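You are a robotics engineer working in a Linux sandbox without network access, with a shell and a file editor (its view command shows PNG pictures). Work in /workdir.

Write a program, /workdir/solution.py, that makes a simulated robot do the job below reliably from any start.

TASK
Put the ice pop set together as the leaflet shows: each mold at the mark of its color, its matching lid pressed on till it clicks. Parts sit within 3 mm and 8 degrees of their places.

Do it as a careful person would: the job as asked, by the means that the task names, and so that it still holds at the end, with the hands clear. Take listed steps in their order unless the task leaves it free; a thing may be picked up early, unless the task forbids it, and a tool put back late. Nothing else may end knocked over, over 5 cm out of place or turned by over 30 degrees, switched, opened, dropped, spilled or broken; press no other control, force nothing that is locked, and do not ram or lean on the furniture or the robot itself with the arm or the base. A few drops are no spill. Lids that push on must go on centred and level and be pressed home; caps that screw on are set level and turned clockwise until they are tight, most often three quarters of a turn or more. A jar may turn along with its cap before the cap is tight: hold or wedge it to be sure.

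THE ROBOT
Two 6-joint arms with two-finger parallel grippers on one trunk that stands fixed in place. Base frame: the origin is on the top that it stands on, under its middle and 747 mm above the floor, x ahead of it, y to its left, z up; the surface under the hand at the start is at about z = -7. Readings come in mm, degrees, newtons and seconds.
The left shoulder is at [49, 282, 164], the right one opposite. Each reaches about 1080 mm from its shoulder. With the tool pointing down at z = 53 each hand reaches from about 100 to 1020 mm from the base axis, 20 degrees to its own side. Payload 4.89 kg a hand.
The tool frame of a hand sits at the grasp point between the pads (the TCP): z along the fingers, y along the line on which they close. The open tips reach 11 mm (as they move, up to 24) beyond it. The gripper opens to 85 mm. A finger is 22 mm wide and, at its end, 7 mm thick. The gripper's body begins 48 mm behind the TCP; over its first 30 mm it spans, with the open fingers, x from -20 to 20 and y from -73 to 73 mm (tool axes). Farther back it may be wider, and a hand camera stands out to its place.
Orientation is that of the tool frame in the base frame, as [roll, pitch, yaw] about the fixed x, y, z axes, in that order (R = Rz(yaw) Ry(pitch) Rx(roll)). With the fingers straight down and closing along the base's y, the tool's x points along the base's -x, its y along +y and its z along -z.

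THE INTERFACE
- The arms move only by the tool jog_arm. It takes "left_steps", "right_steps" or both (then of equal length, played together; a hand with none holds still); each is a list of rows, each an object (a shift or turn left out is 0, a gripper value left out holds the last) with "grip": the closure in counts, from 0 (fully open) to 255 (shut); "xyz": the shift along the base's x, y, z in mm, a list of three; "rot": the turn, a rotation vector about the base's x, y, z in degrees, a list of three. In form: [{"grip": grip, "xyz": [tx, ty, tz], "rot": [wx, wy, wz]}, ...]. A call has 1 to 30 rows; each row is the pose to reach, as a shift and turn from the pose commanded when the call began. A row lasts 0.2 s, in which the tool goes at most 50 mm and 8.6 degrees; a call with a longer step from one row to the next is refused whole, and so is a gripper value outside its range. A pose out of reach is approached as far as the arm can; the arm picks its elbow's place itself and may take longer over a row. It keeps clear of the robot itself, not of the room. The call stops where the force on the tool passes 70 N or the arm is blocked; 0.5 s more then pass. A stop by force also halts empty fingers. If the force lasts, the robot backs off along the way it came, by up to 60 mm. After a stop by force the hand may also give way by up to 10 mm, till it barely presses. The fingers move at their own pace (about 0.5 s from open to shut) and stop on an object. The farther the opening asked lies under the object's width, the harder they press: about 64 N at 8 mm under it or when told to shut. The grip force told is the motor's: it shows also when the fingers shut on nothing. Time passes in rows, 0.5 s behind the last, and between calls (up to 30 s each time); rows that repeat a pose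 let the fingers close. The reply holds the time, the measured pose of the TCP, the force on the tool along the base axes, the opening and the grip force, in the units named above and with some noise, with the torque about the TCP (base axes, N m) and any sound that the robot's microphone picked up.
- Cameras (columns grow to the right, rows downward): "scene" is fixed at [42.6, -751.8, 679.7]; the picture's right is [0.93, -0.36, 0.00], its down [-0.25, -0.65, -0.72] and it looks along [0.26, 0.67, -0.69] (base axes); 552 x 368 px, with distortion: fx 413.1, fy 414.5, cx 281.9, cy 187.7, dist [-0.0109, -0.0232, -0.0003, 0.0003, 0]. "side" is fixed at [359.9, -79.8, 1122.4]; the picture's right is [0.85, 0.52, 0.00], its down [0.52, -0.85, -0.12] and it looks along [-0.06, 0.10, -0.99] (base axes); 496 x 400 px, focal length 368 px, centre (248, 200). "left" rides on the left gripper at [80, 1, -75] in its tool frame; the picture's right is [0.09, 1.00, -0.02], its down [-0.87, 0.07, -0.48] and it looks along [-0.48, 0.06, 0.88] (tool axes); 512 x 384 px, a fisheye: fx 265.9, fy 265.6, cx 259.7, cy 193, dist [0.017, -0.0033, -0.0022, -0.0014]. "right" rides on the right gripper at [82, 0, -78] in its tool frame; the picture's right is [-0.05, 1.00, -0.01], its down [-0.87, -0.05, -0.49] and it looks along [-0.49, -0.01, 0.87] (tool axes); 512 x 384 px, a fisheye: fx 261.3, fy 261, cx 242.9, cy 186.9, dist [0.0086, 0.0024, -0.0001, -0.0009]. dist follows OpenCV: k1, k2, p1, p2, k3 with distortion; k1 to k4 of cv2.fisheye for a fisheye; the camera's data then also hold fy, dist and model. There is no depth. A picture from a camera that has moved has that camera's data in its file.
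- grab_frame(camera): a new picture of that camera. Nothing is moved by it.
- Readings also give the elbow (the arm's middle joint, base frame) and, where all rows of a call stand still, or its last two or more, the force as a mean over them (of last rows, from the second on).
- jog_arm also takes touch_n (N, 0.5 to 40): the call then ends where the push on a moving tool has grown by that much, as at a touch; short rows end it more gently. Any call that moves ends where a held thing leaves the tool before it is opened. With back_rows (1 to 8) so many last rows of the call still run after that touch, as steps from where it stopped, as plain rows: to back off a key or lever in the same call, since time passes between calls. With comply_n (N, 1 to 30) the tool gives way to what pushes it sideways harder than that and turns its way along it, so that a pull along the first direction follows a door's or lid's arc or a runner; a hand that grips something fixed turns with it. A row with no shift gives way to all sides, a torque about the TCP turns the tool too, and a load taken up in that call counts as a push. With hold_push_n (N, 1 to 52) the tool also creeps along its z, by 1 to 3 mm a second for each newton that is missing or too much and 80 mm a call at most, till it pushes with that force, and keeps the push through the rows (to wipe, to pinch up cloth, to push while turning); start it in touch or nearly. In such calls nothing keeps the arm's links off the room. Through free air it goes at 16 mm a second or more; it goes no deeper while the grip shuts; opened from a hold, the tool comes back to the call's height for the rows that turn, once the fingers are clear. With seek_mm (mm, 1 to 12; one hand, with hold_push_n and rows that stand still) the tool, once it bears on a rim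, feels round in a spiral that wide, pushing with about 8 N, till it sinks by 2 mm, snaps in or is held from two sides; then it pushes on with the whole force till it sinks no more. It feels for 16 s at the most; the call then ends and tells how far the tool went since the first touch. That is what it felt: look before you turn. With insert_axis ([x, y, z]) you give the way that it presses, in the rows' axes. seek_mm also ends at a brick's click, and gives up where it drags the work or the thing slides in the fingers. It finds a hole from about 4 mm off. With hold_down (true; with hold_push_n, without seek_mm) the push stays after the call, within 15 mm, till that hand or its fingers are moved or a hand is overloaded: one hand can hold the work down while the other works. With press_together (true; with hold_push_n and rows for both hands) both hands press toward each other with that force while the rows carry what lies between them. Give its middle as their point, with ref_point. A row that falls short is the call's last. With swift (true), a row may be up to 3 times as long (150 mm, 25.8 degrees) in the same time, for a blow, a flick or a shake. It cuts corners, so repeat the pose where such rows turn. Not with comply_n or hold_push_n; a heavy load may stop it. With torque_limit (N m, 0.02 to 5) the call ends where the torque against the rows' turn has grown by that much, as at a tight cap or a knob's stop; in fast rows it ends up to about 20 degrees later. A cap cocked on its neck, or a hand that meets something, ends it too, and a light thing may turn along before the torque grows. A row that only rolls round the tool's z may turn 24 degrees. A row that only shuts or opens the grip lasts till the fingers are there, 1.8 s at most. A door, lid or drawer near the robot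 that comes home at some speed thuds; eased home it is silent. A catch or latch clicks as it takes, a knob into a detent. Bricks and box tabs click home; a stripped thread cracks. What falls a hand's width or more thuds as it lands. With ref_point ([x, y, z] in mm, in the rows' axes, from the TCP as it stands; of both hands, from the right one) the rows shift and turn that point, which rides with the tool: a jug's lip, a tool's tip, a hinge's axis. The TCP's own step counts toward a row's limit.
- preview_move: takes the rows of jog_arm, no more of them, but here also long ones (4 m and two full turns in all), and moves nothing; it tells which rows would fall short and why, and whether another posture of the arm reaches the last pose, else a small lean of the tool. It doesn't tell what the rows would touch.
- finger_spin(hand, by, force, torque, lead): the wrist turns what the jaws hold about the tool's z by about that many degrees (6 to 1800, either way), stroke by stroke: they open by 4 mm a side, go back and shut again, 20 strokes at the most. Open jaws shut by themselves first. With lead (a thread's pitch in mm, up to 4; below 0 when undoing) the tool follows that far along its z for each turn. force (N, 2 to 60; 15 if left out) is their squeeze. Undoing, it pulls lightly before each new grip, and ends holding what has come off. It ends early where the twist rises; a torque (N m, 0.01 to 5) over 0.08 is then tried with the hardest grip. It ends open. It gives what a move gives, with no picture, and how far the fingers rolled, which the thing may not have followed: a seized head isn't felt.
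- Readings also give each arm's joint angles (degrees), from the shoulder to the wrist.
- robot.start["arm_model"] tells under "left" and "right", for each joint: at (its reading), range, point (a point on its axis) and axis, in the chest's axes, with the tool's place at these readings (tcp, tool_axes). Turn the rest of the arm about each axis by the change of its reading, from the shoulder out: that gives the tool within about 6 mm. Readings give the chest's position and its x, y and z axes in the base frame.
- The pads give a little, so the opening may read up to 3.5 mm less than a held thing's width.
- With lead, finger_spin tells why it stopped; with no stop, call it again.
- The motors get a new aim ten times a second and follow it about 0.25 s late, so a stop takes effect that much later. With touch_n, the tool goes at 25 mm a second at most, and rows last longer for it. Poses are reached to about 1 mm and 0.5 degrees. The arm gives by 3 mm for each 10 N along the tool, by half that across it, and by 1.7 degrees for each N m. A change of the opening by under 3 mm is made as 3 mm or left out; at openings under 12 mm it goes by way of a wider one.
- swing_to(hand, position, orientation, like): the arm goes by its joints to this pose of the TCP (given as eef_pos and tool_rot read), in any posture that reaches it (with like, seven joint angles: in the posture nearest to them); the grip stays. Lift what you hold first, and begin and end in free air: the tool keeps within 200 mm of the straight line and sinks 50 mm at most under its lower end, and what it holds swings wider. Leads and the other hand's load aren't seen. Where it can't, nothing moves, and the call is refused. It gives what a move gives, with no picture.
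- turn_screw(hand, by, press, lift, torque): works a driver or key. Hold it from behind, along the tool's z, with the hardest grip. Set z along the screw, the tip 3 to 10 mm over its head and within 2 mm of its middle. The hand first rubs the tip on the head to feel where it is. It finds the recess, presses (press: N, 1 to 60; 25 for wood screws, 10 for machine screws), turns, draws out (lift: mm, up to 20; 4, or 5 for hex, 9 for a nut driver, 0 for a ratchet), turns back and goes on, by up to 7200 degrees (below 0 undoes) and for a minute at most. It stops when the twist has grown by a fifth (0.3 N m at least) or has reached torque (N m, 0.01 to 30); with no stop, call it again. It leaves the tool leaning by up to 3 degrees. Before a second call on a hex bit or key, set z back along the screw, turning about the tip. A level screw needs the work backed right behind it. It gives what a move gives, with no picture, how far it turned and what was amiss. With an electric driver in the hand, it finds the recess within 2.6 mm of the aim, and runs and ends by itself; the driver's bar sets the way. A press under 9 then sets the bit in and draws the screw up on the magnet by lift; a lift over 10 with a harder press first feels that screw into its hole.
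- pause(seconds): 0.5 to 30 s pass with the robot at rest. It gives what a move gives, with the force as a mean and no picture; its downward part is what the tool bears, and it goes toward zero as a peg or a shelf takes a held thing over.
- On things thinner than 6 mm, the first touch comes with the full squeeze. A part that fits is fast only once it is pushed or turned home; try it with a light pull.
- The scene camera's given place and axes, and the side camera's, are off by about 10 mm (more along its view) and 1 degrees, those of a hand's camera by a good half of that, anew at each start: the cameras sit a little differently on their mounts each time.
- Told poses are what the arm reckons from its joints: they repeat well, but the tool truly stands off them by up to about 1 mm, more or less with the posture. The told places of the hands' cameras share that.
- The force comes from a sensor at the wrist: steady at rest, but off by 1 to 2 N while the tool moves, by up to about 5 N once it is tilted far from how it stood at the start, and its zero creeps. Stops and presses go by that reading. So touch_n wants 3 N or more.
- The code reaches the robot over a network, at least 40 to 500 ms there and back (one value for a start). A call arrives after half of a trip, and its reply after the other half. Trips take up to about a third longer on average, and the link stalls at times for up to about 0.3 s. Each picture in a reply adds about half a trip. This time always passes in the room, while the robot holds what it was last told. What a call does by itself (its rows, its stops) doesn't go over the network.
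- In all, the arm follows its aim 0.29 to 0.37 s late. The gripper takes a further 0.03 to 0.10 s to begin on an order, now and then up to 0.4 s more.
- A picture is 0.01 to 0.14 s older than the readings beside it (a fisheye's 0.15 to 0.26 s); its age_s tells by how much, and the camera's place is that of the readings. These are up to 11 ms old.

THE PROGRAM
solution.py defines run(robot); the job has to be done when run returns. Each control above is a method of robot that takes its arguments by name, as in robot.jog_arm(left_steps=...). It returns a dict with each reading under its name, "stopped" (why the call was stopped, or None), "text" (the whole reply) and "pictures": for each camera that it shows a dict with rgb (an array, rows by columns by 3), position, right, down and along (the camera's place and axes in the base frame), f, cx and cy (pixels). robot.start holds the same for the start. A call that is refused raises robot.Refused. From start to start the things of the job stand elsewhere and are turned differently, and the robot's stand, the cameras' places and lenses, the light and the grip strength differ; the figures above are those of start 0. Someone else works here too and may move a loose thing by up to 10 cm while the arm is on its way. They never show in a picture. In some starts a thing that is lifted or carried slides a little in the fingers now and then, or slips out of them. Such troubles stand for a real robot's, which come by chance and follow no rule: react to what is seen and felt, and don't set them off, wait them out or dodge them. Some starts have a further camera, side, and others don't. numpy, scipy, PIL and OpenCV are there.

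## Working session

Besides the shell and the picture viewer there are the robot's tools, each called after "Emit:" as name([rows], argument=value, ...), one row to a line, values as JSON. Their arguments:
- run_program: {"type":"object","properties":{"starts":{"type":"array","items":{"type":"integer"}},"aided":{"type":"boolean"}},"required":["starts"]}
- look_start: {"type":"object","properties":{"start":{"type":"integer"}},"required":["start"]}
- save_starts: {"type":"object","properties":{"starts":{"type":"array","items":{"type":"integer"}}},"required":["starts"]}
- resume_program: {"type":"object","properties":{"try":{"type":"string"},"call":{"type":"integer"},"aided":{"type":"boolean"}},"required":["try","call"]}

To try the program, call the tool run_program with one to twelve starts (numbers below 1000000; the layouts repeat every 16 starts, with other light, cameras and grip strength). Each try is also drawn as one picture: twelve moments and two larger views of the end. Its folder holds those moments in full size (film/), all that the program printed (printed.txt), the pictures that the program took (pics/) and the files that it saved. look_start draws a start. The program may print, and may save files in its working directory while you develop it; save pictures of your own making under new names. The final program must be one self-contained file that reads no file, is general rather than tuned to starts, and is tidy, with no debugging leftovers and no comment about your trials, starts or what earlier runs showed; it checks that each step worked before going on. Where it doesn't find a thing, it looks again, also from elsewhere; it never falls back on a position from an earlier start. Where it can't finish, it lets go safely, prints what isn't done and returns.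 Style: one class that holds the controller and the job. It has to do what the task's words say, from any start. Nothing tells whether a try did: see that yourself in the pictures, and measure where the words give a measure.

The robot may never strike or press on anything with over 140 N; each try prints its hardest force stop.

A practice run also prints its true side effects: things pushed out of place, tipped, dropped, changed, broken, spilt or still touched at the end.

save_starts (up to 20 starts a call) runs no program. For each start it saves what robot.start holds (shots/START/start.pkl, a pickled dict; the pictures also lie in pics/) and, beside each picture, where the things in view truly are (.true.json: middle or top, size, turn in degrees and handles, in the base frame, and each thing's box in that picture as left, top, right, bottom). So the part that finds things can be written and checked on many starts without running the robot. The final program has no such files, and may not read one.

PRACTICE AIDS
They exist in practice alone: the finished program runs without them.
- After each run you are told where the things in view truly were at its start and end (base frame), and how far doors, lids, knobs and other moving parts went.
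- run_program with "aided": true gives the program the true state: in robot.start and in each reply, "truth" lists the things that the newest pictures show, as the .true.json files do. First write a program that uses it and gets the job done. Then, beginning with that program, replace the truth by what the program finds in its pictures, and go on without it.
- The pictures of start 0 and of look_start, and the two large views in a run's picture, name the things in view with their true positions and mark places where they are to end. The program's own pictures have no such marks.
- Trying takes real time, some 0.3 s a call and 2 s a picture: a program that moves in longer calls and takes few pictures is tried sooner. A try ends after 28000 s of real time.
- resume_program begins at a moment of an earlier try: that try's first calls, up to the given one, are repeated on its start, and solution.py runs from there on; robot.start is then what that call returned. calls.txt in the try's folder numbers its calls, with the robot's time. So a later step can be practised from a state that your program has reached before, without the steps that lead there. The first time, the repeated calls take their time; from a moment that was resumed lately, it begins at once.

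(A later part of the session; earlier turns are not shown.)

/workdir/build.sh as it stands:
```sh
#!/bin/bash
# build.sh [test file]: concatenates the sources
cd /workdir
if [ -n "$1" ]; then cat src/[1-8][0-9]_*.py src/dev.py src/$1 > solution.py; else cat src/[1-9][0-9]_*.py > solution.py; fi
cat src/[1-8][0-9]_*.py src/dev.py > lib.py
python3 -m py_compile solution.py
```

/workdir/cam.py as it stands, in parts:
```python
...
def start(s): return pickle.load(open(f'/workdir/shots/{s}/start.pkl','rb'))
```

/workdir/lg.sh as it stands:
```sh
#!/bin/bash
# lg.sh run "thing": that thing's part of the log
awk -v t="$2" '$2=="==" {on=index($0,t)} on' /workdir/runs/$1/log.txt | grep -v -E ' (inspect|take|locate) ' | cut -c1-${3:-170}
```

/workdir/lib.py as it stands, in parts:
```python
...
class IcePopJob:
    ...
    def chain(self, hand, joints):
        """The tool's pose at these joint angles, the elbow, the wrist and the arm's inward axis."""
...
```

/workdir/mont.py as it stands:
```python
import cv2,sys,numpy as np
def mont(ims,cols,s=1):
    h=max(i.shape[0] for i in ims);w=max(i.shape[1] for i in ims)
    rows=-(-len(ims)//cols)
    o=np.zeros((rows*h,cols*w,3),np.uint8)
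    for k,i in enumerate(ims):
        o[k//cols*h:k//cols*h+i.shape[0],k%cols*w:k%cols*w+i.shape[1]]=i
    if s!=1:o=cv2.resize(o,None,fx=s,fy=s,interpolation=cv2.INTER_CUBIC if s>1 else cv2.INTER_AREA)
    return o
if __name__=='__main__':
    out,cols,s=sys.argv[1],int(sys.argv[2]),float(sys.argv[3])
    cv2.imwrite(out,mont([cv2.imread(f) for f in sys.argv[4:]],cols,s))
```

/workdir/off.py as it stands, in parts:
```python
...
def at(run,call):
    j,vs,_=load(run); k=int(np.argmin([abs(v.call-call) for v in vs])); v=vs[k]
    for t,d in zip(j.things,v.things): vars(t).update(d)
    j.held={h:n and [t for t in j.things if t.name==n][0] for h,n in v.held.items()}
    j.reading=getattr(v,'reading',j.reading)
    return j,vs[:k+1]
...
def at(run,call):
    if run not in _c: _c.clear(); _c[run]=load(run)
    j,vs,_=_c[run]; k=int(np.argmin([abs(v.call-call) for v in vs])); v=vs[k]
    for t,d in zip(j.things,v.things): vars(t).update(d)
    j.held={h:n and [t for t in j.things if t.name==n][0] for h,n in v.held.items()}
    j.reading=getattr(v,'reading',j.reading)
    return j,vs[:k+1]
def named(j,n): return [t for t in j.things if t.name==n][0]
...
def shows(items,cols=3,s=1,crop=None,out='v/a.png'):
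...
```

Emit:
run_program(starts=[32,39,44,53], aided=true)

```text
start 32: the program ran to its end; ended at 2050 s after 1076 calls; force stops 0; side effects: pop lid green is still touched; picture: runs/017_start32/film.png
truly, at the start (base frame, mm): ice pop stand middle [286.0, -5.0, 29.0], turned -71.0 degrees; mold frame middle [456.0, 69.0, 13.0], turned -64.0 degrees; ice pop mold middle [218.0, 254.0, 8.0], turned -89.0 degrees; ice pop mold middle [156.0, 163.0, 8.0], turned -113.0 degrees; ice pop mold middle [185.0, 371.0, 8.0], turned -84.0 degrees; ice pop mold middle [316.0, 443.0, 8.0], turned -63.0 degrees; ice pop mold middle [346.0, 216.0, 8.0], turned -77.0 degrees; ice pop mold middle [341.0, 310.0, 8.0], turned -90.0 degrees; stick lid middle [431.0, -422.0, 12.0], turned 136.0 degrees; stick lid middle [510.0, -241.0, 12.0], turned 16.0 degrees; stick lid middle [310.0, -232.0, 51.0], turned 101.0 degrees; stick lid middle [215.0, -439.0, 12.0], turned 147.0 degrees; stick lid middle [614.0, -294.0, 12.0], turned -55.0 degrees; stick lid middle [249.0, -243.0, 51.0], turned 101.0 degrees; ice pop set leaflet middle [673.0, 63.0, 124.0], turned -78.0 degrees; drying block middle [318.0, -275.0, 22.0], turned -79.0 degrees
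truly, at the end (base frame, mm): ice pop stand middle [286.0, -2.0, 29.0], turned -73.0 degrees; mold frame middle [286.0, -2.0, 73.0], turned -73.0 degrees; ice pop mold middle [235.0, 56.0, 48.0], turned 107.0 degrees; ice pop mold middle [255.0, -12.0, 48.0], turned -73.0 degrees; ice pop mold middle [276.0, -78.0, 48.0], turned 107.0 degrees; ice pop mold middle [297.0, 75.0, 48.0], turned 107.0 degrees; ice pop mold middle [317.0, 8.0, 48.0], turned 107.0 degrees; ice pop mold middle [338.0, -59.0, 48.0], turned 108.0 degrees; stick lid middle [431.0, -422.0, 12.0], turned 136.0 degrees; stick lid middle [510.0, -241.0, 12.0], turned 16.0 degrees; stick lid middle [311.0, -232.0, 51.0], turned 100.0 degrees; stick lid middle [248.0, -410.0, 111.0], turned 147.0 degrees; stick lid middle [317.0, 8.0, 85.0], turned -72.0 degrees; stick lid middle [338.0, -59.0, 85.0], turned 108.0 degrees; drying block middle [318.0, -274.0, 22.0], turned -80.0 degrees
white frame: the white frame has slipped from the left hand
white frame: the white frame has slipped from the left hand
purple mold: the purple mold has slipped from the left hand
purple mold: the purple mold has slipped from the left hand
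green mold: the green mold has slipped from the left hand
orange mold: the orange mold has slipped from the left hand
orange mold: the orange mold has slipped from the right hand
red mold: the red mold has slipped from the left hand
red mold: the red mold has slipped from the right hand
purple lid: the purple lid has slipped from the right hand
blue lid: the blue lid has slid in the right hand
blue lid: the blue lid has slipped from the right hand
green lid: there is no room to lay the green lid down
green lid: there is no room to lay the green lid down
green lid: there is no room to lay the green lid down
green lid: there is no room to lay the green lid down
green lid: there is no room to lay the green lid down
green lid: there is no room to lay the green lid down
green lid: there is no room to lay the green lid down
green lid: there is no room to lay the green lid down
green lid: there is no room to lay the green lid down
green lid: there is no room to lay the green lid down
green lid: there is no room to lay the green lid down
green lid: there is no room to lay the green lid down
Giving up: a step of the leaflet can't be finished
While withdrawing: there is no room to lay the green lid down
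While withdrawing: there is no room to lay the green lid down
Not in place: green lid, yellow lid, orange lid, red lid

start 39: the program ran to its end; ended at 2544 s after 1234 calls; force stops 4, the hardest at 75 N; side effects: pop mold yellow was dropped, not set down; picture: runs/017_start39/film.png
truly, at the start (base frame, mm): ice pop stand middle [231.0, -71.0, 24.0], turned -3.0 degrees; mold frame middle [438.0, -52.0, 9.0], turned 88.0 degrees; ice pop mold middle [430.0, 232.0, 4.0], turned -82.0 degrees; ice pop mold middle [479.0, 125.0, 4.0], turned -120.0 degrees; ice pop mold middle [272.0, 392.0, 4.0], turned -110.0 degrees; ice pop mold middle [254.0, 150.0, 4.0], turned 55.0 degrees; ice pop mold middle [180.0, 271.0, 4.0], turned 82.0 degrees; ice pop mold middle [397.0, 375.0, 4.0], turned -118.0 degrees; stick lid middle [306.0, -392.0, 44.0], turned -90.0 degrees; stick lid middle [516.0, -236.0, 8.0], turned 147.0 degrees; stick lid middle [248.0, -382.0, 44.0], turned 80.0 degrees; stick lid middle [262.0, -301.0, 44.0], turned 74.0 degrees; stick lid middle [494.0, -366.0, 8.0], turned -120.0 degrees; stick lid middle [348.0, -226.0, 8.0], turned -102.0 degrees; ice pop set leaflet middle [687.0, -35.0, 120.0], turned -92.0 degrees
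truly, at the end (base frame, mm): ice pop stand middle [229.0, -70.0, 24.0], turned -5.0 degrees; mold frame middle [229.0, -70.0, 65.0], turned 175.0 degrees; ice pop mold middle [298.0, -47.0, 41.0], turned -5.0 degrees; ice pop mold middle [232.0, -40.0, 41.0], turned -4.0 degrees; ice pop mold middle [167.0, -34.0, 41.0], turned -5.0 degrees; ice pop mold middle [291.0, -105.0, 41.0], turned -4.0 degrees; ice pop mold middle [227.0, -100.0, 41.0], turned 176.0 degrees; ice pop mold middle [161.0, -94.0, 41.0], turned -5.0 degrees; stick lid middle [319.0, -93.0, 89.0], turned 82.0 degrees; stick lid middle [232.0, -40.0, 76.0], turned -4.0 degrees; stick lid middle [167.0, -34.0, 76.0], turned 175.0 degrees; stick lid middle [291.0, -105.0, 76.0], turned -5.0 degrees; stick lid middle [227.0, -100.0, 76.0], turned 176.0 degrees; stick lid middle [161.0, -94.0, 76.0], turned -5.0 degrees
blue mold: the blue mold has slipped from the left hand
yellow mold: the yellow mold has slipped from the right hand
purple lid: the purple lid has slipped from the right hand
purple lid: the purple lid has slipped from the left hand
purple lid: the right hand fell short: no room for the arm
purple lid: the right hand fell short: no room for the arm
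purple lid: the right hand fell short: no room for the arm
purple lid: the purple lid isn't seen in the right hand
purple lid: the purple lid isn't seen in the left hand
blue lid: the blue lid has slipped from the left hand
blue lid: the blue lid has slipped from the right hand
yellow lid: the yellow lid has slipped from the left hand
yellow lid: the yellow lid isn't seen in the right hand
yellow lid: the yellow lid hasn't gone in
yellow lid: the yellow lid has slipped from the right hand
orange lid: the orange lid has slipped from the left hand
orange lid: the orange lid has slipped from the left hand
red lid: the red lid has slipped from the right hand
red lid: the right hand fell short: stopped in row 4 (right hand): the force on the tool passed its limit at 70 N (the readings are from after the stop); the commanded pose is now the measured one
red lid: the right hand fell short: no room for the arm
red lid: the right hand fell short: no room for the arm
red lid: the right hand fell short: stopped in row 4 (right hand): the force on the tool passed its limit at 75 N (the readings are from after the stop); the commanded pose is now the measured one
red lid: the right hand fell short: no room for the arm
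red lid: the right hand fell short: no room for the arm
red lid: the right hand fell short: stopped in row 8 (right hand): the force on the tool passed its limit at 71 N (the readings are from after the stop); the commanded pose is now the measured one
red lid: the right hand fell short: no room for the arm
red lid: the right hand fell short: no room for the arm
red lid: the right hand fell short: stopped in row 4 (right hand): the force on the tool passed its limit at 75 N (the readings are from after the stop); the commanded pose is now the measured one
red lid: the right hand fell short: no room for the arm
Giving up: a step of the leaflet can't be finished
While withdrawing: the right hand fell short: no room for the arm
Not in place: red lid

start 44: the program ran to its end; ended at 3524 s after 1764 calls; force stops 2, the hardest at 95 N; side effects: pop mold red was dropped, not set down; picture: runs/017_start44/film.png
truly, at the start (base frame, mm): ice pop stand middle [231.0, 102.0, 27.0], turned -20.0 degrees; mold frame middle [469.0, 139.0, 11.0], turned -107.0 degrees; ice pop mold middle [426.0, 351.0, 6.0], turned -103.0 degrees; ice pop mold middle [287.0, 276.0, 6.0], turned -71.0 degrees; ice pop mold middle [274.0, 425.0, 6.0], turned 62.0 degrees; ice pop mold middle [397.0, 429.0, 6.0], turned 85.0 degrees; ice pop mold middle [533.0, 433.0, 6.0], turned 84.0 degrees; ice pop mold middle [280.0, 534.0, 6.0], turned 82.0 degrees; stick lid middle [380.0, -210.0, 48.0], turned 92.0 degrees; stick lid middle [469.0, -66.0, 19.0], turned -70.0 degrees; stick lid middle [163.0, -109.0, 10.0], turned -178.0 degrees; stick lid middle [193.0, -244.0, 10.0], turned 159.0 degrees; stick lid middle [609.0, -158.0, 10.0], turned -175.0 degrees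; stick lid middle [422.0, -36.0, 10.0], turned -48.0 degrees; ice pop set leaflet middle [720.0, 173.0, 118.0], turned -90.0 degrees; drying block middle [379.0, -167.0, 20.0], turned -88.0 degrees
truly, at the end (base frame, mm): ice pop stand middle [232.0, 102.0, 27.0], turned -20.0 degrees; mold frame middle [232.0, 102.0, 70.0], turned -20.0 degrees; ice pop mold middle [156.0, 97.0, 45.0], turned -21.0 degrees; ice pop mold middle [221.0, 72.0, 45.0], turned -20.0 degrees; ice pop mold middle [286.0, 49.0, 45.0], turned 159.0 degrees; ice pop mold middle [178.0, 155.0, 45.0], turned 159.0 degrees; ice pop mold middle [243.0, 132.0, 45.0], turned 160.0 degrees; ice pop mold middle [308.0, 109.0, 45.0], turned -20.0 degrees; stick lid middle [156.0, 97.0, 81.0], turned -20.0 degrees; stick lid middle [221.0, 72.0, 81.0], turned 160.0 degrees; stick lid middle [286.0, 49.0, 81.0], turned 160.0 degrees; stick lid middle [178.0, 155.0, 81.0], turned 159.0 degrees; stick lid middle [243.0, 132.0, 81.0], turned 160.0 degrees; stick lid middle [308.0, 109.0, 81.0], turned -20.0 degrees
blue mold: the blue mold has slipped from the right hand
blue mold: the blue mold has slipped from the right hand
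green mold: the green mold has slipped from the left hand
green mold: the green mold has slipped from the right hand
yellow mold: the yellow mold has slipped from the left hand
orange mold: the orange mold has slipped from the right hand
orange mold: the orange mold has slipped from the right hand
red mold: the red mold has slipped from the left hand
red mold: the red mold has slipped from the right hand
purple lid: the purple lid has slipped from the right hand
purple lid: the purple lid has slipped from the right hand
blue lid: the blue lid has slid in the right hand
green lid: the green lid has slipped from the right hand
green lid: the green lid has slipped from the left hand
yellow lid: the yellow lid has slipped from the left hand
yellow lid: the left hand fell short: no room for the arm
yellow lid: the left hand fell short: stopped in row 2 (left hand): the force on the tool passed its limit at 88 N (the readings are from after the stop); the commanded pose is now the measured one
yellow lid: the left hand fell short: no room for the arm
yellow lid: the left hand fell short: stopped in row 2 (left hand): the force on the tool passed its limit at 95 N (the readings are from after the stop); the commanded pose is now the measured one
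yellow lid: the left hand fell short: no room for the arm
orange lid: the left hand fell short: no room for the arm
orange lid: the orange lid has slipped from the right hand
orange lid: the orange lid has slipped from the left hand
red lid: the red lid has slipped from the right hand
red lid: the red lid has slipped from the left hand
yellow lid: the yellow lid has slipped from the left hand
The set is put together.

start 53: the program ran to its end; ended at 2643 s after 1362 calls; force stops 0; side effects: pop lid orange was dropped, not set down; picture: runs/017_start53/film.png
truly, at the start (base frame, mm): ice pop stand middle [310.0, 87.0, 37.0], turned -92.0 degrees; mold frame middle [483.0, 72.0, 21.0], turned -94.0 degrees; ice pop mold middle [359.0, 349.0, 16.0], turned -95.0 degrees; ice pop mold middle [285.0, 274.0, 16.0], turned -84.0 degrees; ice pop mold middle [468.0, 489.0, 16.0], turned -63.0 degrees; ice pop mold middle [321.0, 452.0, 16.0], turned -67.0 degrees; ice pop mold middle [486.0, 248.0, 16.0], turned -92.0 degrees; ice pop mold middle [478.0, 376.0, 16.0], turned -56.0 degrees; stick lid middle [392.0, -347.0, 60.0], turned 96.0 degrees; stick lid middle [427.0, -112.0, 20.0], turned 106.0 degrees; stick lid middle [169.0, -135.0, 20.0], turned 17.0 degrees; stick lid middle [199.0, -324.0, 20.0], turned 30.0 degrees; stick lid middle [456.0, -339.0, 60.0], turned 96.0 degrees; stick lid middle [267.0, -118.0, 20.0], turned -102.0 degrees; ice pop set leaflet middle [707.0, 44.0, 141.0], turned -92.0 degrees; drying block middle [387.0, -301.0, 30.0], turned -84.0 degrees
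truly, at the end (base frame, mm): ice pop stand middle [311.0, 89.0, 37.0], turned -92.0 degrees; mold frame middle [312.0, 89.0, 83.0], turned -92.0 degrees; ice pop mold middle [281.0, 163.0, 57.0], turned 88.0 degrees; ice pop mold middle [279.0, 91.0, 57.0], turned 88.0 degrees; ice pop mold middle [275.0, 18.0, 57.0], turned 88.0 degrees; ice pop mold middle [347.0, 161.0, 57.0], turned -93.0 degrees; ice pop mold middle [345.0, 88.0, 57.0], turned 88.0 degrees; ice pop mold middle [343.0, 15.0, 57.0], turned -92.0 degrees; stick lid middle [281.0, 163.0, 95.0], turned 88.0 degrees; stick lid middle [279.0, 91.0, 95.0], turned -92.0 degrees; stick lid middle [275.0, 18.0, 95.0], turned -92.0 degrees; stick lid middle [347.0, 161.0, 95.0], turned -92.0 degrees; stick lid middle [345.0, 88.0, 95.0], turned -93.0 degrees; stick lid middle [343.0, 15.0, 95.0], turned 88.0 degrees; drying block middle [387.0, -301.0, 30.0], turned -84.0 degrees
white frame: the white frame has slipped from the left hand
purple mold: the purple mold has slipped from the left hand
purple mold: the purple mold has slipped from the right hand
blue mold: the blue mold has slipped from the left hand
blue mold: the blue mold has slipped from the left hand
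green mold: the green mold has slipped from the right hand
orange mold: the orange mold has slipped from the left hand
purple lid: the purple lid has slipped from the left hand
purple lid: the purple lid has slipped from the left hand
green lid: the green lid has slipped from the left hand
green lid: the green lid has slipped from the left hand
green lid: the left hand hasn't got hold of the green lid
orange lid: the orange lid has slipped from the left hand
The set is put together.
```

```bash
cd /workdir && ./build.sh t_job.py; ./lg.sh 017_start32 "green lid" | head -24; echo; for r in 017_start39 017_start44; do echo "### $r"; grep -E -B2 '!! arrive' runs/$r/log.txt | grep -v '^--' | cut -c1-250; done
```

```text
1054 == green lid
1063 pick green lid
1067   fit pick green lid score 0.96 seen 0.81 moved 0.8 0.3 err 0.9 0.7
1072   width 12.2 want 12.0 cost 15.8 43.2 [3.6, 2.6, -1.2]
1075   fit measure_held green lid score 0.00 seen 0.00 moved 0.0 0.0 err 0.5 0.5
1075   fit measure_held green lid score 0.00 seen 0.00 moved 0.0 0.0 err 9.5 0.5
1075   fit measure_held green lid score 1.00 seen 0.14 moved 6.3 2.3 err 5.1 2.7
1076 lay_down right
1076 !! error in lay_down there is no room to lay the green lid down
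1076 lay_down right
1076 !! error in lay_down there is no room to lay the green lid down
1076 lay_down right
1076 !! error in lay_down there is no room to lay the green lid down
1076 lay_down right
1076 !! error in lay_down there is no room to lay the green lid down
1076 lay_down right
1076 !! error in lay_down there is no room to lay the green lid down
1076 lay_down right
1076 !! error in lay_down there is no room to lay the green lid down
1076 == green lid
1076 lay_down right
1076 !! error in lay_down there is no room to lay the green lid down
1076 lay_down right
1076 !! error in lay_down there is no room to lay the green lid down

### 017_start39
657 locate purple lid
657 inspect purple lid right 
659 !! arrive right at [44.3, -24.4, 135.2, 110.2, 82.8, 82.6] other [-10.1, -24.0, 91.6, 67.8, 90.0, -10.2] goal [ 44.05 -24.   136.32 111.39  83.06  82.41]
659 locate purple lid
659 inspect purple lid right 
660 !! arrive right at [44.0, -24.8, 135.0, 107.9, 83.2, 62.0] other [-10.1, -24.0, 91.6, 67.8, 90.0, -10.2] goal [ 44.19 -23.8  135.57 108.52  83.8   62.27]
660 locate purple lid
660 inspect purple lid right 
665 !! arrive right at [46.8, -21.2, 139.9, 123.0, 96.9, -122.4] other [-10.1, -24.0, 91.6, 67.8, 90.0, -10.2] goal [  46.52  -23.11  137.14  117.79   95.91 -122.48]
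1222 !! None stopped in row 4 (right hand): the force on the tool passed its limit at 70 N (the readings are from after the stop); the commanded pose is now the measured one [1.6, 1.2, -0.7] [0.3, -0.6, 6.1]
1222   touch arrive {} [ 2.8  2.4 16.8]
1222 !! arrive right at [39.8, -9.5, 123.1, 109.7, 85.7, 45.6] other [-10.3, -23.7, 91.3, 67.3, 89.9, -10.4] goal [ 39.39  -8.47 124.82 111.43  85.01  45.29]
1222 locate red lid
1222 inspect red lid right 
1223 !! arrive right at [39.3, -9.6, 124.2, 111.3, 84.2, 55.6] other [-10.3, -23.7, 91.3, 67.3, 89.9, -10.4] goal [ 39.27  -8.55 125.17 112.68  84.21  55.72]
1223 locate red lid
1223 inspect red lid right 
1224 !! arrive right at [39.8, -9.0, 123.5, 109.0, 87.0, 27.6] other [-10.3, -23.7, 91.3, 67.3, 89.9, -10.4] goal [ 39.65  -8.32 124.33 109.78  86.8   27.07]
1225 !! None stopped in row 4 (right hand): the force on the tool passed its limit at 75 N (the readings are from after the stop); the commanded pose is now the measured one [1.4, 0.8, -0.5] [-1.6, -0.2, 17.4]
1225   touch arrive {} [ 1.8 -0.5 13.9]
1225 !! arrive right at [39.6, -9.5, 123.6, 110.0, 85.3, 41.8] other [-10.3, -23.7, 91.3, 67.3, 89.9, -10.4] goal [ 39.33  -8.51 124.99 112.02  84.59  50.43]
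1225 locate red lid
1225 inspect red lid right 
1226 !! arrive right at [39.1, -9.5, 124.7, 113.0, 83.5, 65.2] other [-10.3, -23.7, 91.3, 67.3, 89.9, -10.4] goal [ 39.19  -8.61 125.53 114.06  83.6   65.9 ]
1226 locate red lid
1226 inspect red lid right 
1227 !! arrive right at [38.8, -9.5, 126.7, 120.5, 82.7, 107.6] other [-10.3, -23.7, 91.3, 67.3, 89.9, -10.4] goal [ 39.15  -8.68 127.02 120.49  83.34 107.89]
1228 !! None stopped in row 8 (right hand): the force on the tool passed its limit at 71 N (the readings are from after the stop); the commanded pose is now the measured one [1.2, 0.7, -0.3] [1.3, 0.9, 13.8]
1228   touch arrive {} [ 2.4 34.4 12. ]
1228 !! arrive right at [40.5, -9.6, 125.7, 118.4, 87.6, 67.9] other [-10.3, -23.7, 91.3, 67.3, 89.9, -10.4] goal [ 40.66  -7.99 124.13 110.19  93.69 -31.66]
1228 locate red lid
1228 inspect red lid right 
1229 !! arrive right at [40.3, -9.1, 123.2, 107.7, 90.2, -1.5] other [-10.3, -23.7, 91.3, 67.3, 89.9, -10.4] goal [ 40.15  -8.11 123.94 108.83  90.22  -1.77]
1229 locate red lid
1229 inspect red lid right 
1230 !! arrive right at [40.0, -8.9, 123.4, 108.0, 90.5, -6.7] other [-10.3, -23.7, 91.3, 67.3, 89.9, -10.4] goal [ 40.24  -8.08 123.93 108.89  90.81  -6.6 ]
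1231 !! None stopped in row 4 (right hand): the force on the tool passed its limit at 75 N (the readings are from after the stop); the commanded pose is now the measured one [1.1, 0.7, -0.5] [-1.7, -0.9, 16.9]
1231   touch arrive {} [  0.1 -26.8  13.5]
1231 !! arrive right at [39.9, -9.5, 123.3, 108.9, 89.2, 3.6] other [-10.3, -23.7, 91.3, 67.3, 89.9, -10.4] goal [ 39.1   -8.69 126.38 117.6   83.    89.24]
1231 locate red lid
1231 inspect red lid right 
1232 !! arrive right at [39.2, -9.4, 124.1, 110.4, 84.6, 42.8] other [-10.3, -23.7, 91.3, 67.3, 89.9, -10.4] goal [ 39.41  -8.46 124.77 111.26  85.15  43.69]
1232 !! error in inspect the right hand fell short: no room for the arm
1232 !! error in locate the right hand fell short: no room for the arm
1233 !! arrive right at [-19.4, -21.4, 92.4, 70.7, 91.4, -18.9] other [-10.3, -23.7, 91.3, 67.3, 90.0, -10.4] goal [-19.8  -21.03  89.88  68.86  90.   -19.8 ]
### 017_start44
1365 locate yellow lid
1365 inspect yellow lid left 
1366 !! arrive left at [37.5, -6.0, 120.9, 114.8, 96.9, -77.6] other [-19.9, -21.0, 89.8, 68.8, 89.8, -20.1] goal [ 37.73  -4.68 122.48 116.28  96.83 -77.47]
1367 !! None stopped in row 2 (left hand): the force on the tool passed its limit at 88 N (the readings are from after the stop); the commanded pose is now the measured one [0.8, 3.3, 15.1] [0.3, 0.6, -0.3]
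1367   touch arrive {} [ 6.7 -1.4 22.1]
1367 !! arrive left at [37.2, -6.3, 120.7, 114.0, 96.6, -75.0] other [-19.9, -21.0, 89.8, 68.8, 89.8, -20.1] goal [ 37.71  -4.68 122.3  115.49  96.67 -72.25]
1367 locate yellow lid
1367 inspect yellow lid left 
1368 !! arrive left at [37.5, -5.8, 121.7, 118.3, 96.9, -98.1] other [-19.9, -21.0, 89.8, 68.8, 89.8, -20.1] goal [ 37.75  -4.69 123.22 119.52  96.93 -98.23]
1369 !! None stopped in row 2 (left hand): the force on the tool passed its limit at 95 N (the readings are from after the stop); the commanded pose is now the measured one [2.4, 3.7, 14.6] [0.1, 0.6, 0.0]
1369   touch arrive {} [ 6.2 -2.2 21. ]
1369 !! arrive left at [37.6, -6.1, 121.6, 118.2, 97.2, -98.6] other [-19.9, -21.0, 89.8, 68.8, 89.8, -20.1] goal [ 37.74  -4.69 123.25 119.68  96.91 -99.26]
1369 locate yellow lid
1369 inspect yellow lid left 
1370 !! arrive left at [37.3, -6.5, 120.5, 111.0, 94.7, -42.5] other [-19.9, -21.0, 89.8, 68.8, 89.8, -20.1] goal [ 37.44  -4.68 121.42 111.56  94.71 -42.11]
1370 locate orange lid
1370 inspect orange lid right 
1371 !! arrive left at [-21.1, -21.8, 93.4, 69.7, 89.2, -21.0] other [-19.9, -21.0, 89.8, 68.8, 89.8, -20.1] goal [-19.8  -21.06  89.92  68.86  90.   -19.8 ]
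```

```bash
cd /workdir; awk '$1>=1205 && $1<=1223' runs/017_start39/log.txt | grep -v measure_held | cut -c1-200; echo; awk '$1>=645 && $1<=680' runs/017_start39/log.txt | grep -v measure_held | cut -c1-200; echo;  awk '$1>=1345 && $1<=1366' runs/017_start44/log.txt | grep -v measure_held | cut -c1-200; sed -n '1218,1226p' runs/017_start39/calls.txt | cut -c1-400; cat > a.py <<'E'
from off import *
j,w=at('017_start39',1222)
print([v.call for v in w[-5:]])
t=named(j,'red lid'); print(t.pose, j.table)
for q in ([39.8, -9.5, 123.1, 109.7, 85.7, 45.6],[39.39,-8.47,124.82,111.43,85.01,45.29],[44.3, -24.4, 135.2, 110.2, 82.8, 82.6],[ 44.05, -24.,   136.32, 111.39,  83.06,  82.41]):
    T=j.chain('right',np.array(q))[0]; print(T[:3,3],T[:3,2])
shows([('017_start39',v.call) for v in w[-3:]])
E
python3 a.py
```

```text
1208   fit pick red lid score 0.89 seen 1.00 moved 1.1 0.2 err 0.4 0.8
1208 take right red lid  
1213   width 11.2 want 11.2 cost 0.0 80.5 [0.7, -0.7, 0.6]
1216 set_in right 
1217 !! inject drop red lid
1221 !! error in set_in the red lid has slipped from the right hand
1221 locate red lid
1221 inspect red lid right 
1222 !! None stopped in row 4 (right hand): the force on the tool passed its limit at 70 N (the readings are from after the stop); the commanded pose is now the measured one [1.6, 1.2, -0.7] [0.3, -0.
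1222   touch arrive {} [ 2.8  2.4 16.8]
1222 !! arrive right at [39.8, -9.5, 123.1, 109.7, 85.7, 45.6] other [-10.3, -23.7, 91.3, 67.3, 89.9, -10.4] goal [ 39.39  -8.47 124.82 111.43  85.01  45.29]
1222 !! error in inspect the right hand fell short: stopped in row 4 (right hand): the force on the tool passed its limit at 70 N (the readings are from after the stop); the commanded pose is now the 
1222 !! error in locate the right hand fell short: stopped in row 4 (right hand): the force on the tool passed its limit at 70 N (the readings are from after the stop); the commanded pose is now the m
1222 locate red lid
1222 inspect red lid right 
1223 !! arrive right at [39.3, -9.6, 124.2, 111.3, 84.2, 55.6] other [-10.3, -23.7, 91.3, 67.3, 89.9, -10.4] goal [ 39.27  -8.55 125.17 112.68  84.21  55.72]
1223 !! error in inspect the right hand fell short: no room for the arm
1223 !! error in locate the right hand fell short: no room for the arm
1223 locate red lid
1223 inspect red lid right 

650 set_in left 
653 !! inject drop purple lid
657 !! error in set_in the purple lid has slipped from the left hand
657 locate purple lid
657 inspect purple lid right 
659 !! arrive right at [44.3, -24.4, 135.2, 110.2, 82.8, 82.6] other [-10.1, -24.0, 91.6, 67.8, 90.0, -10.2] goal [ 44.05 -24.   136.32 111.39  83.06  82.41]
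659 !! error in inspect the right hand fell short: no room for the arm
659 !! error in locate the right hand fell short: no room for the arm
659 locate purple lid
659 inspect purple lid right 
660 !! arrive right at [44.0, -24.8, 135.0, 107.9, 83.2, 62.0] other [-10.1, -24.0, 91.6, 67.8, 90.0, -10.2] goal [ 44.19 -23.8  135.57 108.52  83.8   62.27]
660 !! error in inspect the right hand fell short: no room for the arm
660 !! error in locate the right hand fell short: no room for the arm
660 locate purple lid
660 inspect purple lid right 
665 !! arrive right at [46.8, -21.2, 139.9, 123.0, 96.9, -122.4] other [-10.1, -24.0, 91.6, 67.8, 90.0, -10.2] goal [  46.52  -23.11  137.14  117.79   95.91 -122.48]
665 !! error in inspect the right hand fell short: no room for the arm
665 !! error in locate the right hand fell short: no room for the arm
665 locate purple lid
665 inspect purple lid right 
673 inspect purple lid right 

1347   fit hand_over yellow lid score 0.98 seen 1.00 moved 0.0 0.0 err 0.6 0.7
1348 take left yellow lid  
1353   width 12.0 want 11.8 cost 0.0 94.0 [-0.7, 1.7, 4.5]
1359 set_in left 
1361 !! inject drop yellow lid
1365 !! error in set_in the yellow lid has slipped from the left hand
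1365 locate yellow lid
1365 inspect yellow lid left 
1366 !! arrive left at [37.5, -6.0, 120.9, 114.8, 96.9, -77.6] other [-19.9, -21.0, 89.8, 68.8, 89.8, -20.1] goal [ 37.73  -4.68 122.48 116.28  96.83 -77.47]
1366 !! error in inspect the left hand fell short: no room for the arm
1366 !! error in locate the left hand fell short: no room for the arm
1366 locate yellow lid
1366 inspect yellow lid left 
1218 2511.6 s jog_arm
1219 2513.3 s jog_arm
1220 2514.4 s jog_arm
1221 2515.7 s jog_arm
1222 2517.8 s jog_arm
1223 2519.3 s jog_arm
1224 2521.4 s jog_arm
1225 2522.9 s jog_arm
1226 2525.1 s jog_arm
[1183, 1200, 1204, 1208, 1216]
[[   0.01   -1.     -0.    306.37]
 [   1.      0.01   -0.   -391.42]
 [   0.     -0.      1.     64.46]
 [   0.      0.      0.      1.  ]] -9.0057816306188
[248.74 -64.72 178.57] [-0.1   0.01 -0.99]
[245.72 -66.88 161.5 ] [-0.12  0.01 -0.99]
[ 151.61 -100.99  170.61] [-0.09  0.08 -0.99]
[ 151.95 -103.92  161.47] [-0.1   0.08 -0.99]
```

View /workdir/runs/017_start39/film.png

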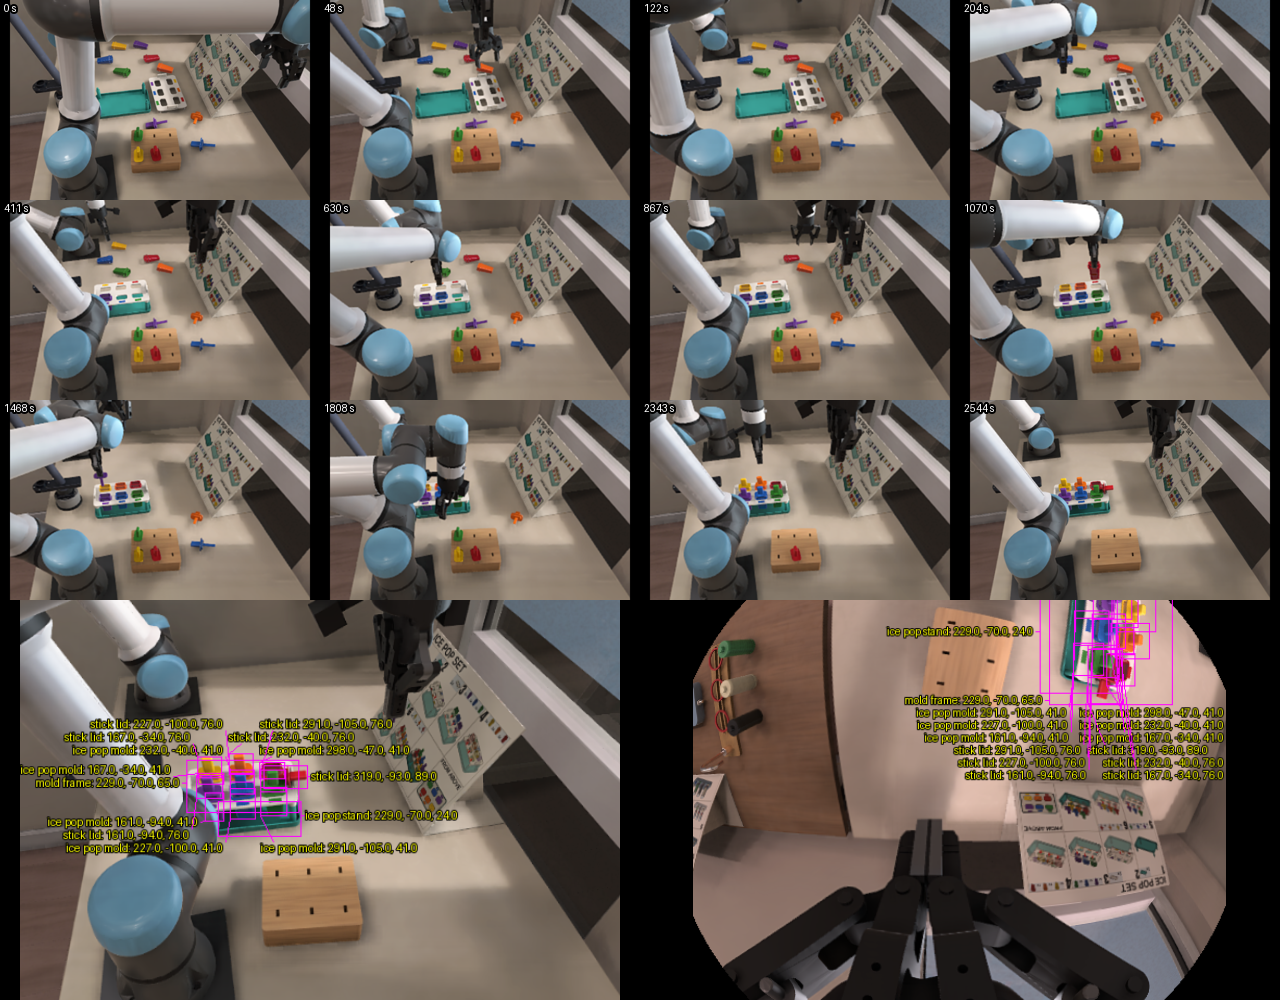

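```bash
cd /workdir && cat > solution.py <<'E'
import cv2, numpy as np
def run(robot):
    print(robot.start['text'][:1500])
    r=robot.pause(seconds=0.5); print(r['text'][:900])
    ims=[]
    for c in ('scene','left','right'):
        r=robot.grab_frame(camera=c); ims.append(cv2.resize(r['pictures'][c]['rgb'][...,::-1],(800,600),interpolation=cv2.INTER_CUBIC))
        for t in r['truth']:
            if t['name']=='stick lid' and c=='right': print(t['centre'],t['yaw'],t['tilt'])
    cv2.imwrite('m.png',np.hstack(ims))
    raise SystemExit('probe only')
E
```

```text
(no output)
```

Emit:
resume_program(try="017_start39", call=1223, aided=true)

```text
start 39: the program crashed; ended at 2522 s after 4 calls; force stops 1, the hardest at 70 N; side effects: pop lid red is still touched; pop lid orange was dropped, not set down; picture: runs/018_start39/film.png
truly, at the start (base frame, mm): ice pop stand middle [231.0, -71.0, 24.0], turned -3.0 degrees; mold frame middle [438.0, -52.0, 9.0], turned 88.0 degrees; ice pop mold middle [430.0, 232.0, 4.0], turned -82.0 degrees; ice pop mold middle [479.0, 125.0, 4.0], turned -120.0 degrees; ice pop mold middle [272.0, 392.0, 4.0], turned -110.0 degrees; ice pop mold middle [254.0, 150.0, 4.0], turned 55.0 degrees; ice pop mold middle [180.0, 271.0, 4.0], turned 82.0 degrees; ice pop mold middle [397.0, 375.0, 4.0], turned -118.0 degrees; stick lid middle [306.0, -392.0, 44.0], turned -90.0 degrees; stick lid middle [516.0, -236.0, 8.0], turned 147.0 degrees; stick lid middle [248.0, -382.0, 44.0], turned 80.0 degrees; stick lid middle [262.0, -301.0, 44.0], turned 74.0 degrees; stick lid middle [494.0, -366.0, 8.0], turned -120.0 degrees; stick lid middle [348.0, -226.0, 8.0], turned -102.0 degrees; ice pop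 set leaflet middle [687.0, -35.0, 120.0], turned -92.0 degrees
truly, at the end (base frame, mm): ice pop stand middle [229.0, -70.0, 24.0], turned -5.0 degrees; mold frame middle [229.0, -70.0, 65.0], turned 175.0 degrees; ice pop mold middle [298.0, -47.0, 41.0], turned -5.0 degrees; ice pop mold middle [232.0, -40.0, 41.0], turned -4.0 degrees; ice pop mold middle [166.0, -34.0, 41.0], turned -5.0 degrees; ice pop mold middle [291.0, -105.0, 41.0], turned -4.0 degrees; ice pop mold middle [227.0, -100.0, 41.0], turned 176.0 degrees; ice pop mold middle [161.0, -94.0, 41.0], turned -5.0 degrees; stick lid middle [266.0, -67.0, 107.0], turned -13.0 degrees; stick lid middle [232.0, -40.0, 76.0], turned -4.0 degrees; stick lid middle [166.0, -34.0, 76.0], turned 175.0 degrees; stick lid middle [291.0, -105.0, 76.0], turned -5.0 degrees; stick lid middle [227.0, -100.0, 76.0], turned 176.0 degrees; stick lid middle [161.0, -94.0, 76.0], turned -5.0 degrees; drying block middle [313.0, -351.0, 17.0], turned -99.0 degrees; ice pop set leaflet middle [687.0, -35.0, 120.0], turned -92.0 degrees
time: 2519.3
left_eef_pos: [369.6, 339.8, 460.2]
left_tool_rot: [-179.9, -0.2, 179.9]
left_wrist_force: [1.7, 1.3, -0.7]
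left_moment: [-0.2, 0.23, -0.03]
left_width: 22.8
left_grasp_force: 0.1
left_joint angles: [-10.3, -23.7, 0.0, 91.3, 67.3, 89.9, -10.4]
left_elbow: [-107.0, 383.0, 553.2]
right_eef_pos: [247.7, -62.0, 174.0]
right_tool_rot: [179.4, -6.6, 163.5]
right_wrist_force: [-2.4, -0.1, 32.1]
right_moment: [0.07, -0.15, 0.07]
right_width: 0.0
right_grasp_force: 70.8
right_joint angles: [39.3, -9.6, 0.0, 124.2, 111.3, 84.2, 55.6]
right_elbow: [1.0, -459.0, 583.0]
right joints allow a turn about the tool's z of: [120.0, -230.0]
chest position: [0.0, -0.0, 163.9]
chest axes: [[1.0, 0.0, 0.0003], [0.0, 1.0, -0.0001], [-0.0003, 0.0001, 1.0]]
stops so far: 1, the hardest at 70 N
time: 2520.6
left_eef_pos: [369.6, 339.8, 460.2]
left_tool_rot: [-179.9, -0.2, 179.9]
left_wrist_force: [1.6, 1.0, -0.6]
left_mean force: [1.45, 1.13, -0.72]
left_moment: [-0.16, 0.22, -0.04]
left_width: 22.8
left_grasp_force: 0.1
left_joint angles: [-10.3, -23.7, 0.0, 91.3, 67.3, 89.9, -10.4]
left_elbow: [-107.0, 383.0, 553.2]
right_eef_pos: [247.7, -62.0, 174.0]
right_tool_rot: [179.4, -6.6, 163.4]
right_wrist_force: [-2.6, -0.1, 31.9]
right_mean force: [-2.48, -0.08, 32.0]
right_moment: [0.09, -0.18, 0.03]
right_width: 0.0
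right_grasp_force: 70.9
right_joint angles: [39.2, -9.6, 0.0, 124.2, 111.4, 84.2, 55.7]
right_elbow: [1.0, -459.0, 583.0]
chest position: [0.0, -0.0, 163.9]
chest axes: [[1.0, 0.0, 0.0003], [0.0, 1.0, -0.0001], [-0.0003, 0.0001, 1.0]]
stops so far: 1, the hardest at 70 N
[266.0, -67.0, 107.0] -13.0 4
[232.0, -40.0, 76.0] -4.0 0
[166.0, -34.0, 76.0] 175.0 0
[291.0, -105.0, 76.0] -5.0 0
[227.0, -100.0, 76.0] 176.0 0
[161.0, -94.0, 76.0] -5.0 0
probe only
```

```bash
cd /workdir && ./build.sh t_job.py; cat runs/01[3-7]_*/log.txt | grep 'fit measure_held' | awk '{ if ($1!=p) print $0; p=$1 }' | awk '$9<0.45' | cut -c1-120 | sort -k9,9n | head -40; cat runs/01[3-7]_*/log.txt | grep 'fit measure_held' | awk '{ if ($1!=p) print $0; p=$1 }' | wc -l
```

```text
1003   fit measure_held purple lid score 0.00 seen 0.00 moved 0.0 0.0 err 16.3 147.9
1075   fit measure_held green lid score 0.00 seen 0.00 moved 0.0 0.0 err 0.5 0.5
572   fit measure_held green lid score 0.00 seen 0.00 moved 0.0 0.0 err 0.6 0.5
693   fit measure_held purple lid score 0.00 seen 0.00 moved 0.0 0.0 err 14.0 118.6
718   fit measure_held purple lid score 0.00 seen 0.00 moved 0.0 0.0 err 9.9 93.5
793   fit measure_held red lid score 0.00 seen 0.00 moved 0.0 0.0 err 0.7 0.2
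607   fit measure_held green lid score 0.71 seen 0.11 moved 0.5 0.5 err 17.0 148.3
700   fit measure_held yellow lid score 1.00 seen 0.14 moved 0.2 0.5 err 11.8 94.4
1065   fit measure_held green lid score 1.00 seen 0.16 moved 0.2 0.4 err 12.8 93.6
1668   fit measure_held yellow lid score 1.00 seen 0.16 moved 0.3 1.2 err 6.2 64.7
632   fit measure_held green lid score 1.00 seen 0.16 moved 1.1 0.2 err 1.3 0.3
861   fit measure_held blue lid score 0.97 seen 0.18 moved 0.9 0.0 err 2.1 0.8
1278   fit measure_held red lid score 0.93 seen 0.19 moved 0.1 0.1 err 1.0 0.4
1011   fit measure_held green lid score 0.88 seen 0.20 moved 1.4 0.1 err 1.3 0.5
1223   fit measure_held green lid score 1.00 seen 0.20 moved 0.5 0.6 err 0.9 0.3
824   fit measure_held orange lid score 0.96 seen 0.20 moved 1.2 0.6 err 1.9 0.9
826   fit measure_held red lid score 1.00 seen 0.20 moved 0.3 0.7 err 11.4 93.9
1721   fit measure_held yellow lid score 0.94 seen 0.21 moved 3.2 2.6 err 0.6 0.9
998   fit measure_held orange lid score 0.90 seen 0.21 moved 0.4 0.5 err 1.1 0.7
668   fit measure_held yellow lid score 1.00 seen 0.22 moved 0.8 0.6 err 1.2 1.4
764   fit measure_held orange lid score 1.00 seen 0.22 moved 1.0 0.5 err 1.1 0.4
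857   fit measure_held green lid score 1.00 seen 0.22 moved 0.2 0.3 err 0.8 0.4
1052   fit measure_held yellow lid score 1.00 seen 0.23 moved 0.9 0.1 err 15.2 149.0
1200   fit measure_held yellow lid score 0.88 seen 0.23 moved 0.4 0.3 err 0.9 0.5
1225   fit measure_held red lid score 1.00 seen 0.23 moved 0.3 0.4 err 0.8 0.5
601   fit measure_held purple lid score 1.00 seen 0.23 moved 0.3 0.2 err 0.6 0.4
606   fit measure_held green lid score 0.95 seen 0.23 moved 0.2 0.3 err 0.5 0.6
633   fit measure_held purple lid score 0.95 seen 0.23 moved 1.1 0.3 err 0.9 0.7
703   fit measure_held yellow lid score 1.00 seen 0.23 moved 0.6 0.1 err 1.1 1.1
708   fit measure_held purple lid score 1.00 seen 0.23 moved 0.2 0.3 err 0.7 0.3
722   fit measure_held yellow lid score 1.00 seen 0.23 moved 0.2 0.7 err 1.7 0.5
815   fit measure_held purple lid score 1.00 seen 0.23 moved 0.5 0.3 err 1.1 0.5
1267   fit measure_held orange lid score 1.00 seen 0.24 moved 0.3 0.4 err 0.7 0.5
596   fit measure_held blue lid score 1.00 seen 0.24 moved 0.2 0.6 err 1.4 0.5
641   fit measure_held blue lid score 0.96 seen 0.24 moved 0.3 0.3 err 1.4 0.4
685   fit measure_held yellow lid score 1.00 seen 0.24 moved 0.6 0.4 err 1.4 0.4
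747   fit measure_held orange lid score 1.00 seen 0.24 moved 0.9 0.3 err 2.7 0.7
782   fit measure_held blue lid score 1.00 seen 0.24 moved 0.7 0.3 err 1.0 0.4
813   fit measure_held orange lid score 1.00 seen 0.24 moved 0.3 0.6 err 1.0 0.3
878   fit measure_held red lid score 0.91 seen 0.24 moved 1.7 1.8 err 3.0 2.0
1330
```

```bash
cd /workdir && ./lg.sh 017_start39 "purple lid" 130 | awk '$1>665' | awk '{k=$1" "$2; if ($2=="fit" && k==p) next; p=k; print}' | head -50; ./lg.sh 017_start39 "yellow lid" 130 | awk '{k=$1" "$3; if ($2=="fit" && k==p) next; p=k; print}' | head -60
```

```text
681 pick purple lid
685   fit pick purple lid score 0.90 seen 0.87 moved 0.9 0.0 err 13.7 120.2
690   width 4.0 want 3.3 cost 7.1 76.3 [0.4, 0.9, 1.8]
693   fit measure_held purple lid score 0.00 seen 0.00 moved 0.0 0.0 err 14.0 118.6
693 !! error in pick the purple lid isn't seen in the right hand
693 lay_down right
693 !! noway lay_down right at [103.8, -22.4, 145.7, 112.5, 108.1, 61.1] other [-10.1, -24.0, 91.6, 67.8, 90.0, -10.2] goal [ 62.0
693 !! noway lay_down right at [103.8, -22.4, 145.7, 112.5, 108.1, 61.1] other [-10.1, -24.0, 91.6, 67.8, 90.0, -10.2] goal [ 58.1
693 !! noway lay_down right at [103.8, -22.4, 145.7, 112.5, 108.1, 61.1] other [-10.1, -24.0, 91.6, 67.8, 90.0, -10.2] goal [ 55.7
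693 !! noway lay_down right at [103.8, -22.4, 145.7, 112.5, 108.1, 61.1] other [-10.1, -24.0, 91.6, 67.8, 90.0, -10.2] goal [ 53.2
693 !! noway lay_down right at [103.8, -22.4, 145.7, 112.5, 108.1, 61.1] other [-10.1, -24.0, 91.6, 67.8, 90.0, -10.2] goal [ 53.0
706 pick purple lid
710   fit pick purple lid score 1.00 seen 0.88 moved 0.6 0.0 err 11.5 94.4
715   width 3.6 want 3.3 cost 6.4 76.5 [0.6, 0.3, -0.6]
718   fit measure_held purple lid score 0.00 seen 0.00 moved 0.0 0.0 err 9.9 93.5
718 !! error in pick the purple lid isn't seen in the left hand
718 hand_over left  
725   fit measure_held purple lid score 1.00 seen 1.00 moved 1.5 1.2 err 10.6 88.7
731   width 11.2 want 11.2 cost 0.0 80.5 [2.7, -3.2, 2.2]
737   fit measure_held purple lid score 0.89 seen 0.82 moved 1.6 1.1 err 11.2 90.1
737 set_in right 
745   fit sight_seat white frame score 1.00 seen 0.81 moved 0.9 0.1 err 0.6 0.3
752   touch set_in {'step': 2, 'touch_n': 5} [-0.3 -0.2 10.6]
752 finish right
753   push 15 None [162.7 -94.  111.2] [-1.0, -3.3, 15.2]
754   push 28 None [163.2 -93.8 111.1] [-2.2, -2.7, 26.3]
755   push 40 None [163.4 -93.6 110.9] [-4.5, -5.0, 39.8]
756 !! snap None [0.7, 0.9, 0.0] [-6.3, -10.1, 52.0]
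756   push 52 None [163.  -93.6 110.2] [-6.3, -10.1, 52.0]
757   push None None [162.8 -93.8 110.3] [2.7, 2.3, 13.9]
758   push None None [162.8 -93.9 110.3] [0.8, 2.3, 6.2]
759   push None None [162.6 -95.2 110. ] [0.9, 0.8, 1.4]
948 == yellow lid
956 pick yellow lid
962   fit pick yellow lid score 0.90 seen 1.00 moved 0.9 0.1 err 1.4 0.2
967   width 11.2 want 11.2 cost 0.0 81.0 [0.5, 0.5, 0.8]
970   fit measure_held yellow lid score 0.92 seen 0.45 moved 1.3 0.4 err 0.9 0.3
970 set_in left 
971 !! inject drop yellow lid
975 !! error in set_in the yellow lid has slipped from the left hand
984 pick yellow lid
989   fit pick yellow lid score 0.98 seen 0.67 moved 0.9 0.2 err 31.4 60.5
994   width 11.6 want 11.2 cost 45.4 80.8 [2.5, -3.2, 3.7]
997   fit measure_held yellow lid score 0.29 seen 0.64 moved 1.7 0.5 err 14.8 114.9
997 !! error in pick the yellow lid isn't seen in the right hand
998 set_in right 
1006   fit sight_seat white frame score 0.97 seen 0.57 moved 2.9 1.6 err 0.7 0.7
1006   fit measure_held yellow lid score 0.56 seen 0.83 moved 2.5 2.0 err 3.1 21.2
1014   touch set_in {'step': 2, 'touch_n': 5} [-0.  -0.3 14.7]
1015   push 12 4 [153.6 -33.4 135.5] [-0.2, 0.6, 10.9]
1016 !! error in set_in the yellow lid hasn't gone in
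1016 lay_down right
1017 !! inject carry yellow lid
1021 !! error in lay_down the yellow lid has slipped from the right hand
1038 pick yellow lid
1044   fit pick yellow lid score 0.94 seen 0.83 moved 0.4 0.4 err 14.8 147.8
1049   width 11.2 want 11.2 cost 6.6 80.4 [1.0, -0.3, 1.5]
1052   fit measure_held yellow lid score 1.00 seen 0.23 moved 0.9 0.1 err 15.2 149.0
1052 hand_over right  
1059   fit measure_held yellow lid score 0.96 seen 1.00 moved 1.2 0.3 err 11.9 89.8
1059   fit hand_over yellow lid score 0.93 seen 1.00 moved 0.0 0.0 err 11.9 89.8
1065   width 11.2 want 11.2 cost 0.0 80.5 [0.0, 1.5, 0.0]
1071   fit measure_held yellow lid score 0.93 seen 0.57 moved 1.1 0.8 err 12.5 89.8
1071 set_in left 
1081   fit sight_seat white frame score 0.98 seen 0.73 moved 5.1 1.3 err 1.3 0.5
1081   fit measure_held yellow lid score 0.92 seen 0.65 moved 1.0 0.6 err 1.2 1.6
1089   touch set_in {'step': 2, 'touch_n': 5} [-0.4 -0.  10.7]
1089 finish left
1090   push 15 None [166.9 -35.  112.2] [-1.3, 4.7, 16.3]
1091 !! snap None [-3.0, 8.2, 29.5] [1.3, -1.6, 1.6]
1091   push 28 None [167.  -34.9 111.1] [-3.0, 8.2, 29.5]
1092   push None None [167.1 -34.8 111.2] [2.2, -1.2, 7.2]
1093   push None None [167.4 -34.4 111.3] [0.6, -0.5, 3.0]
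```

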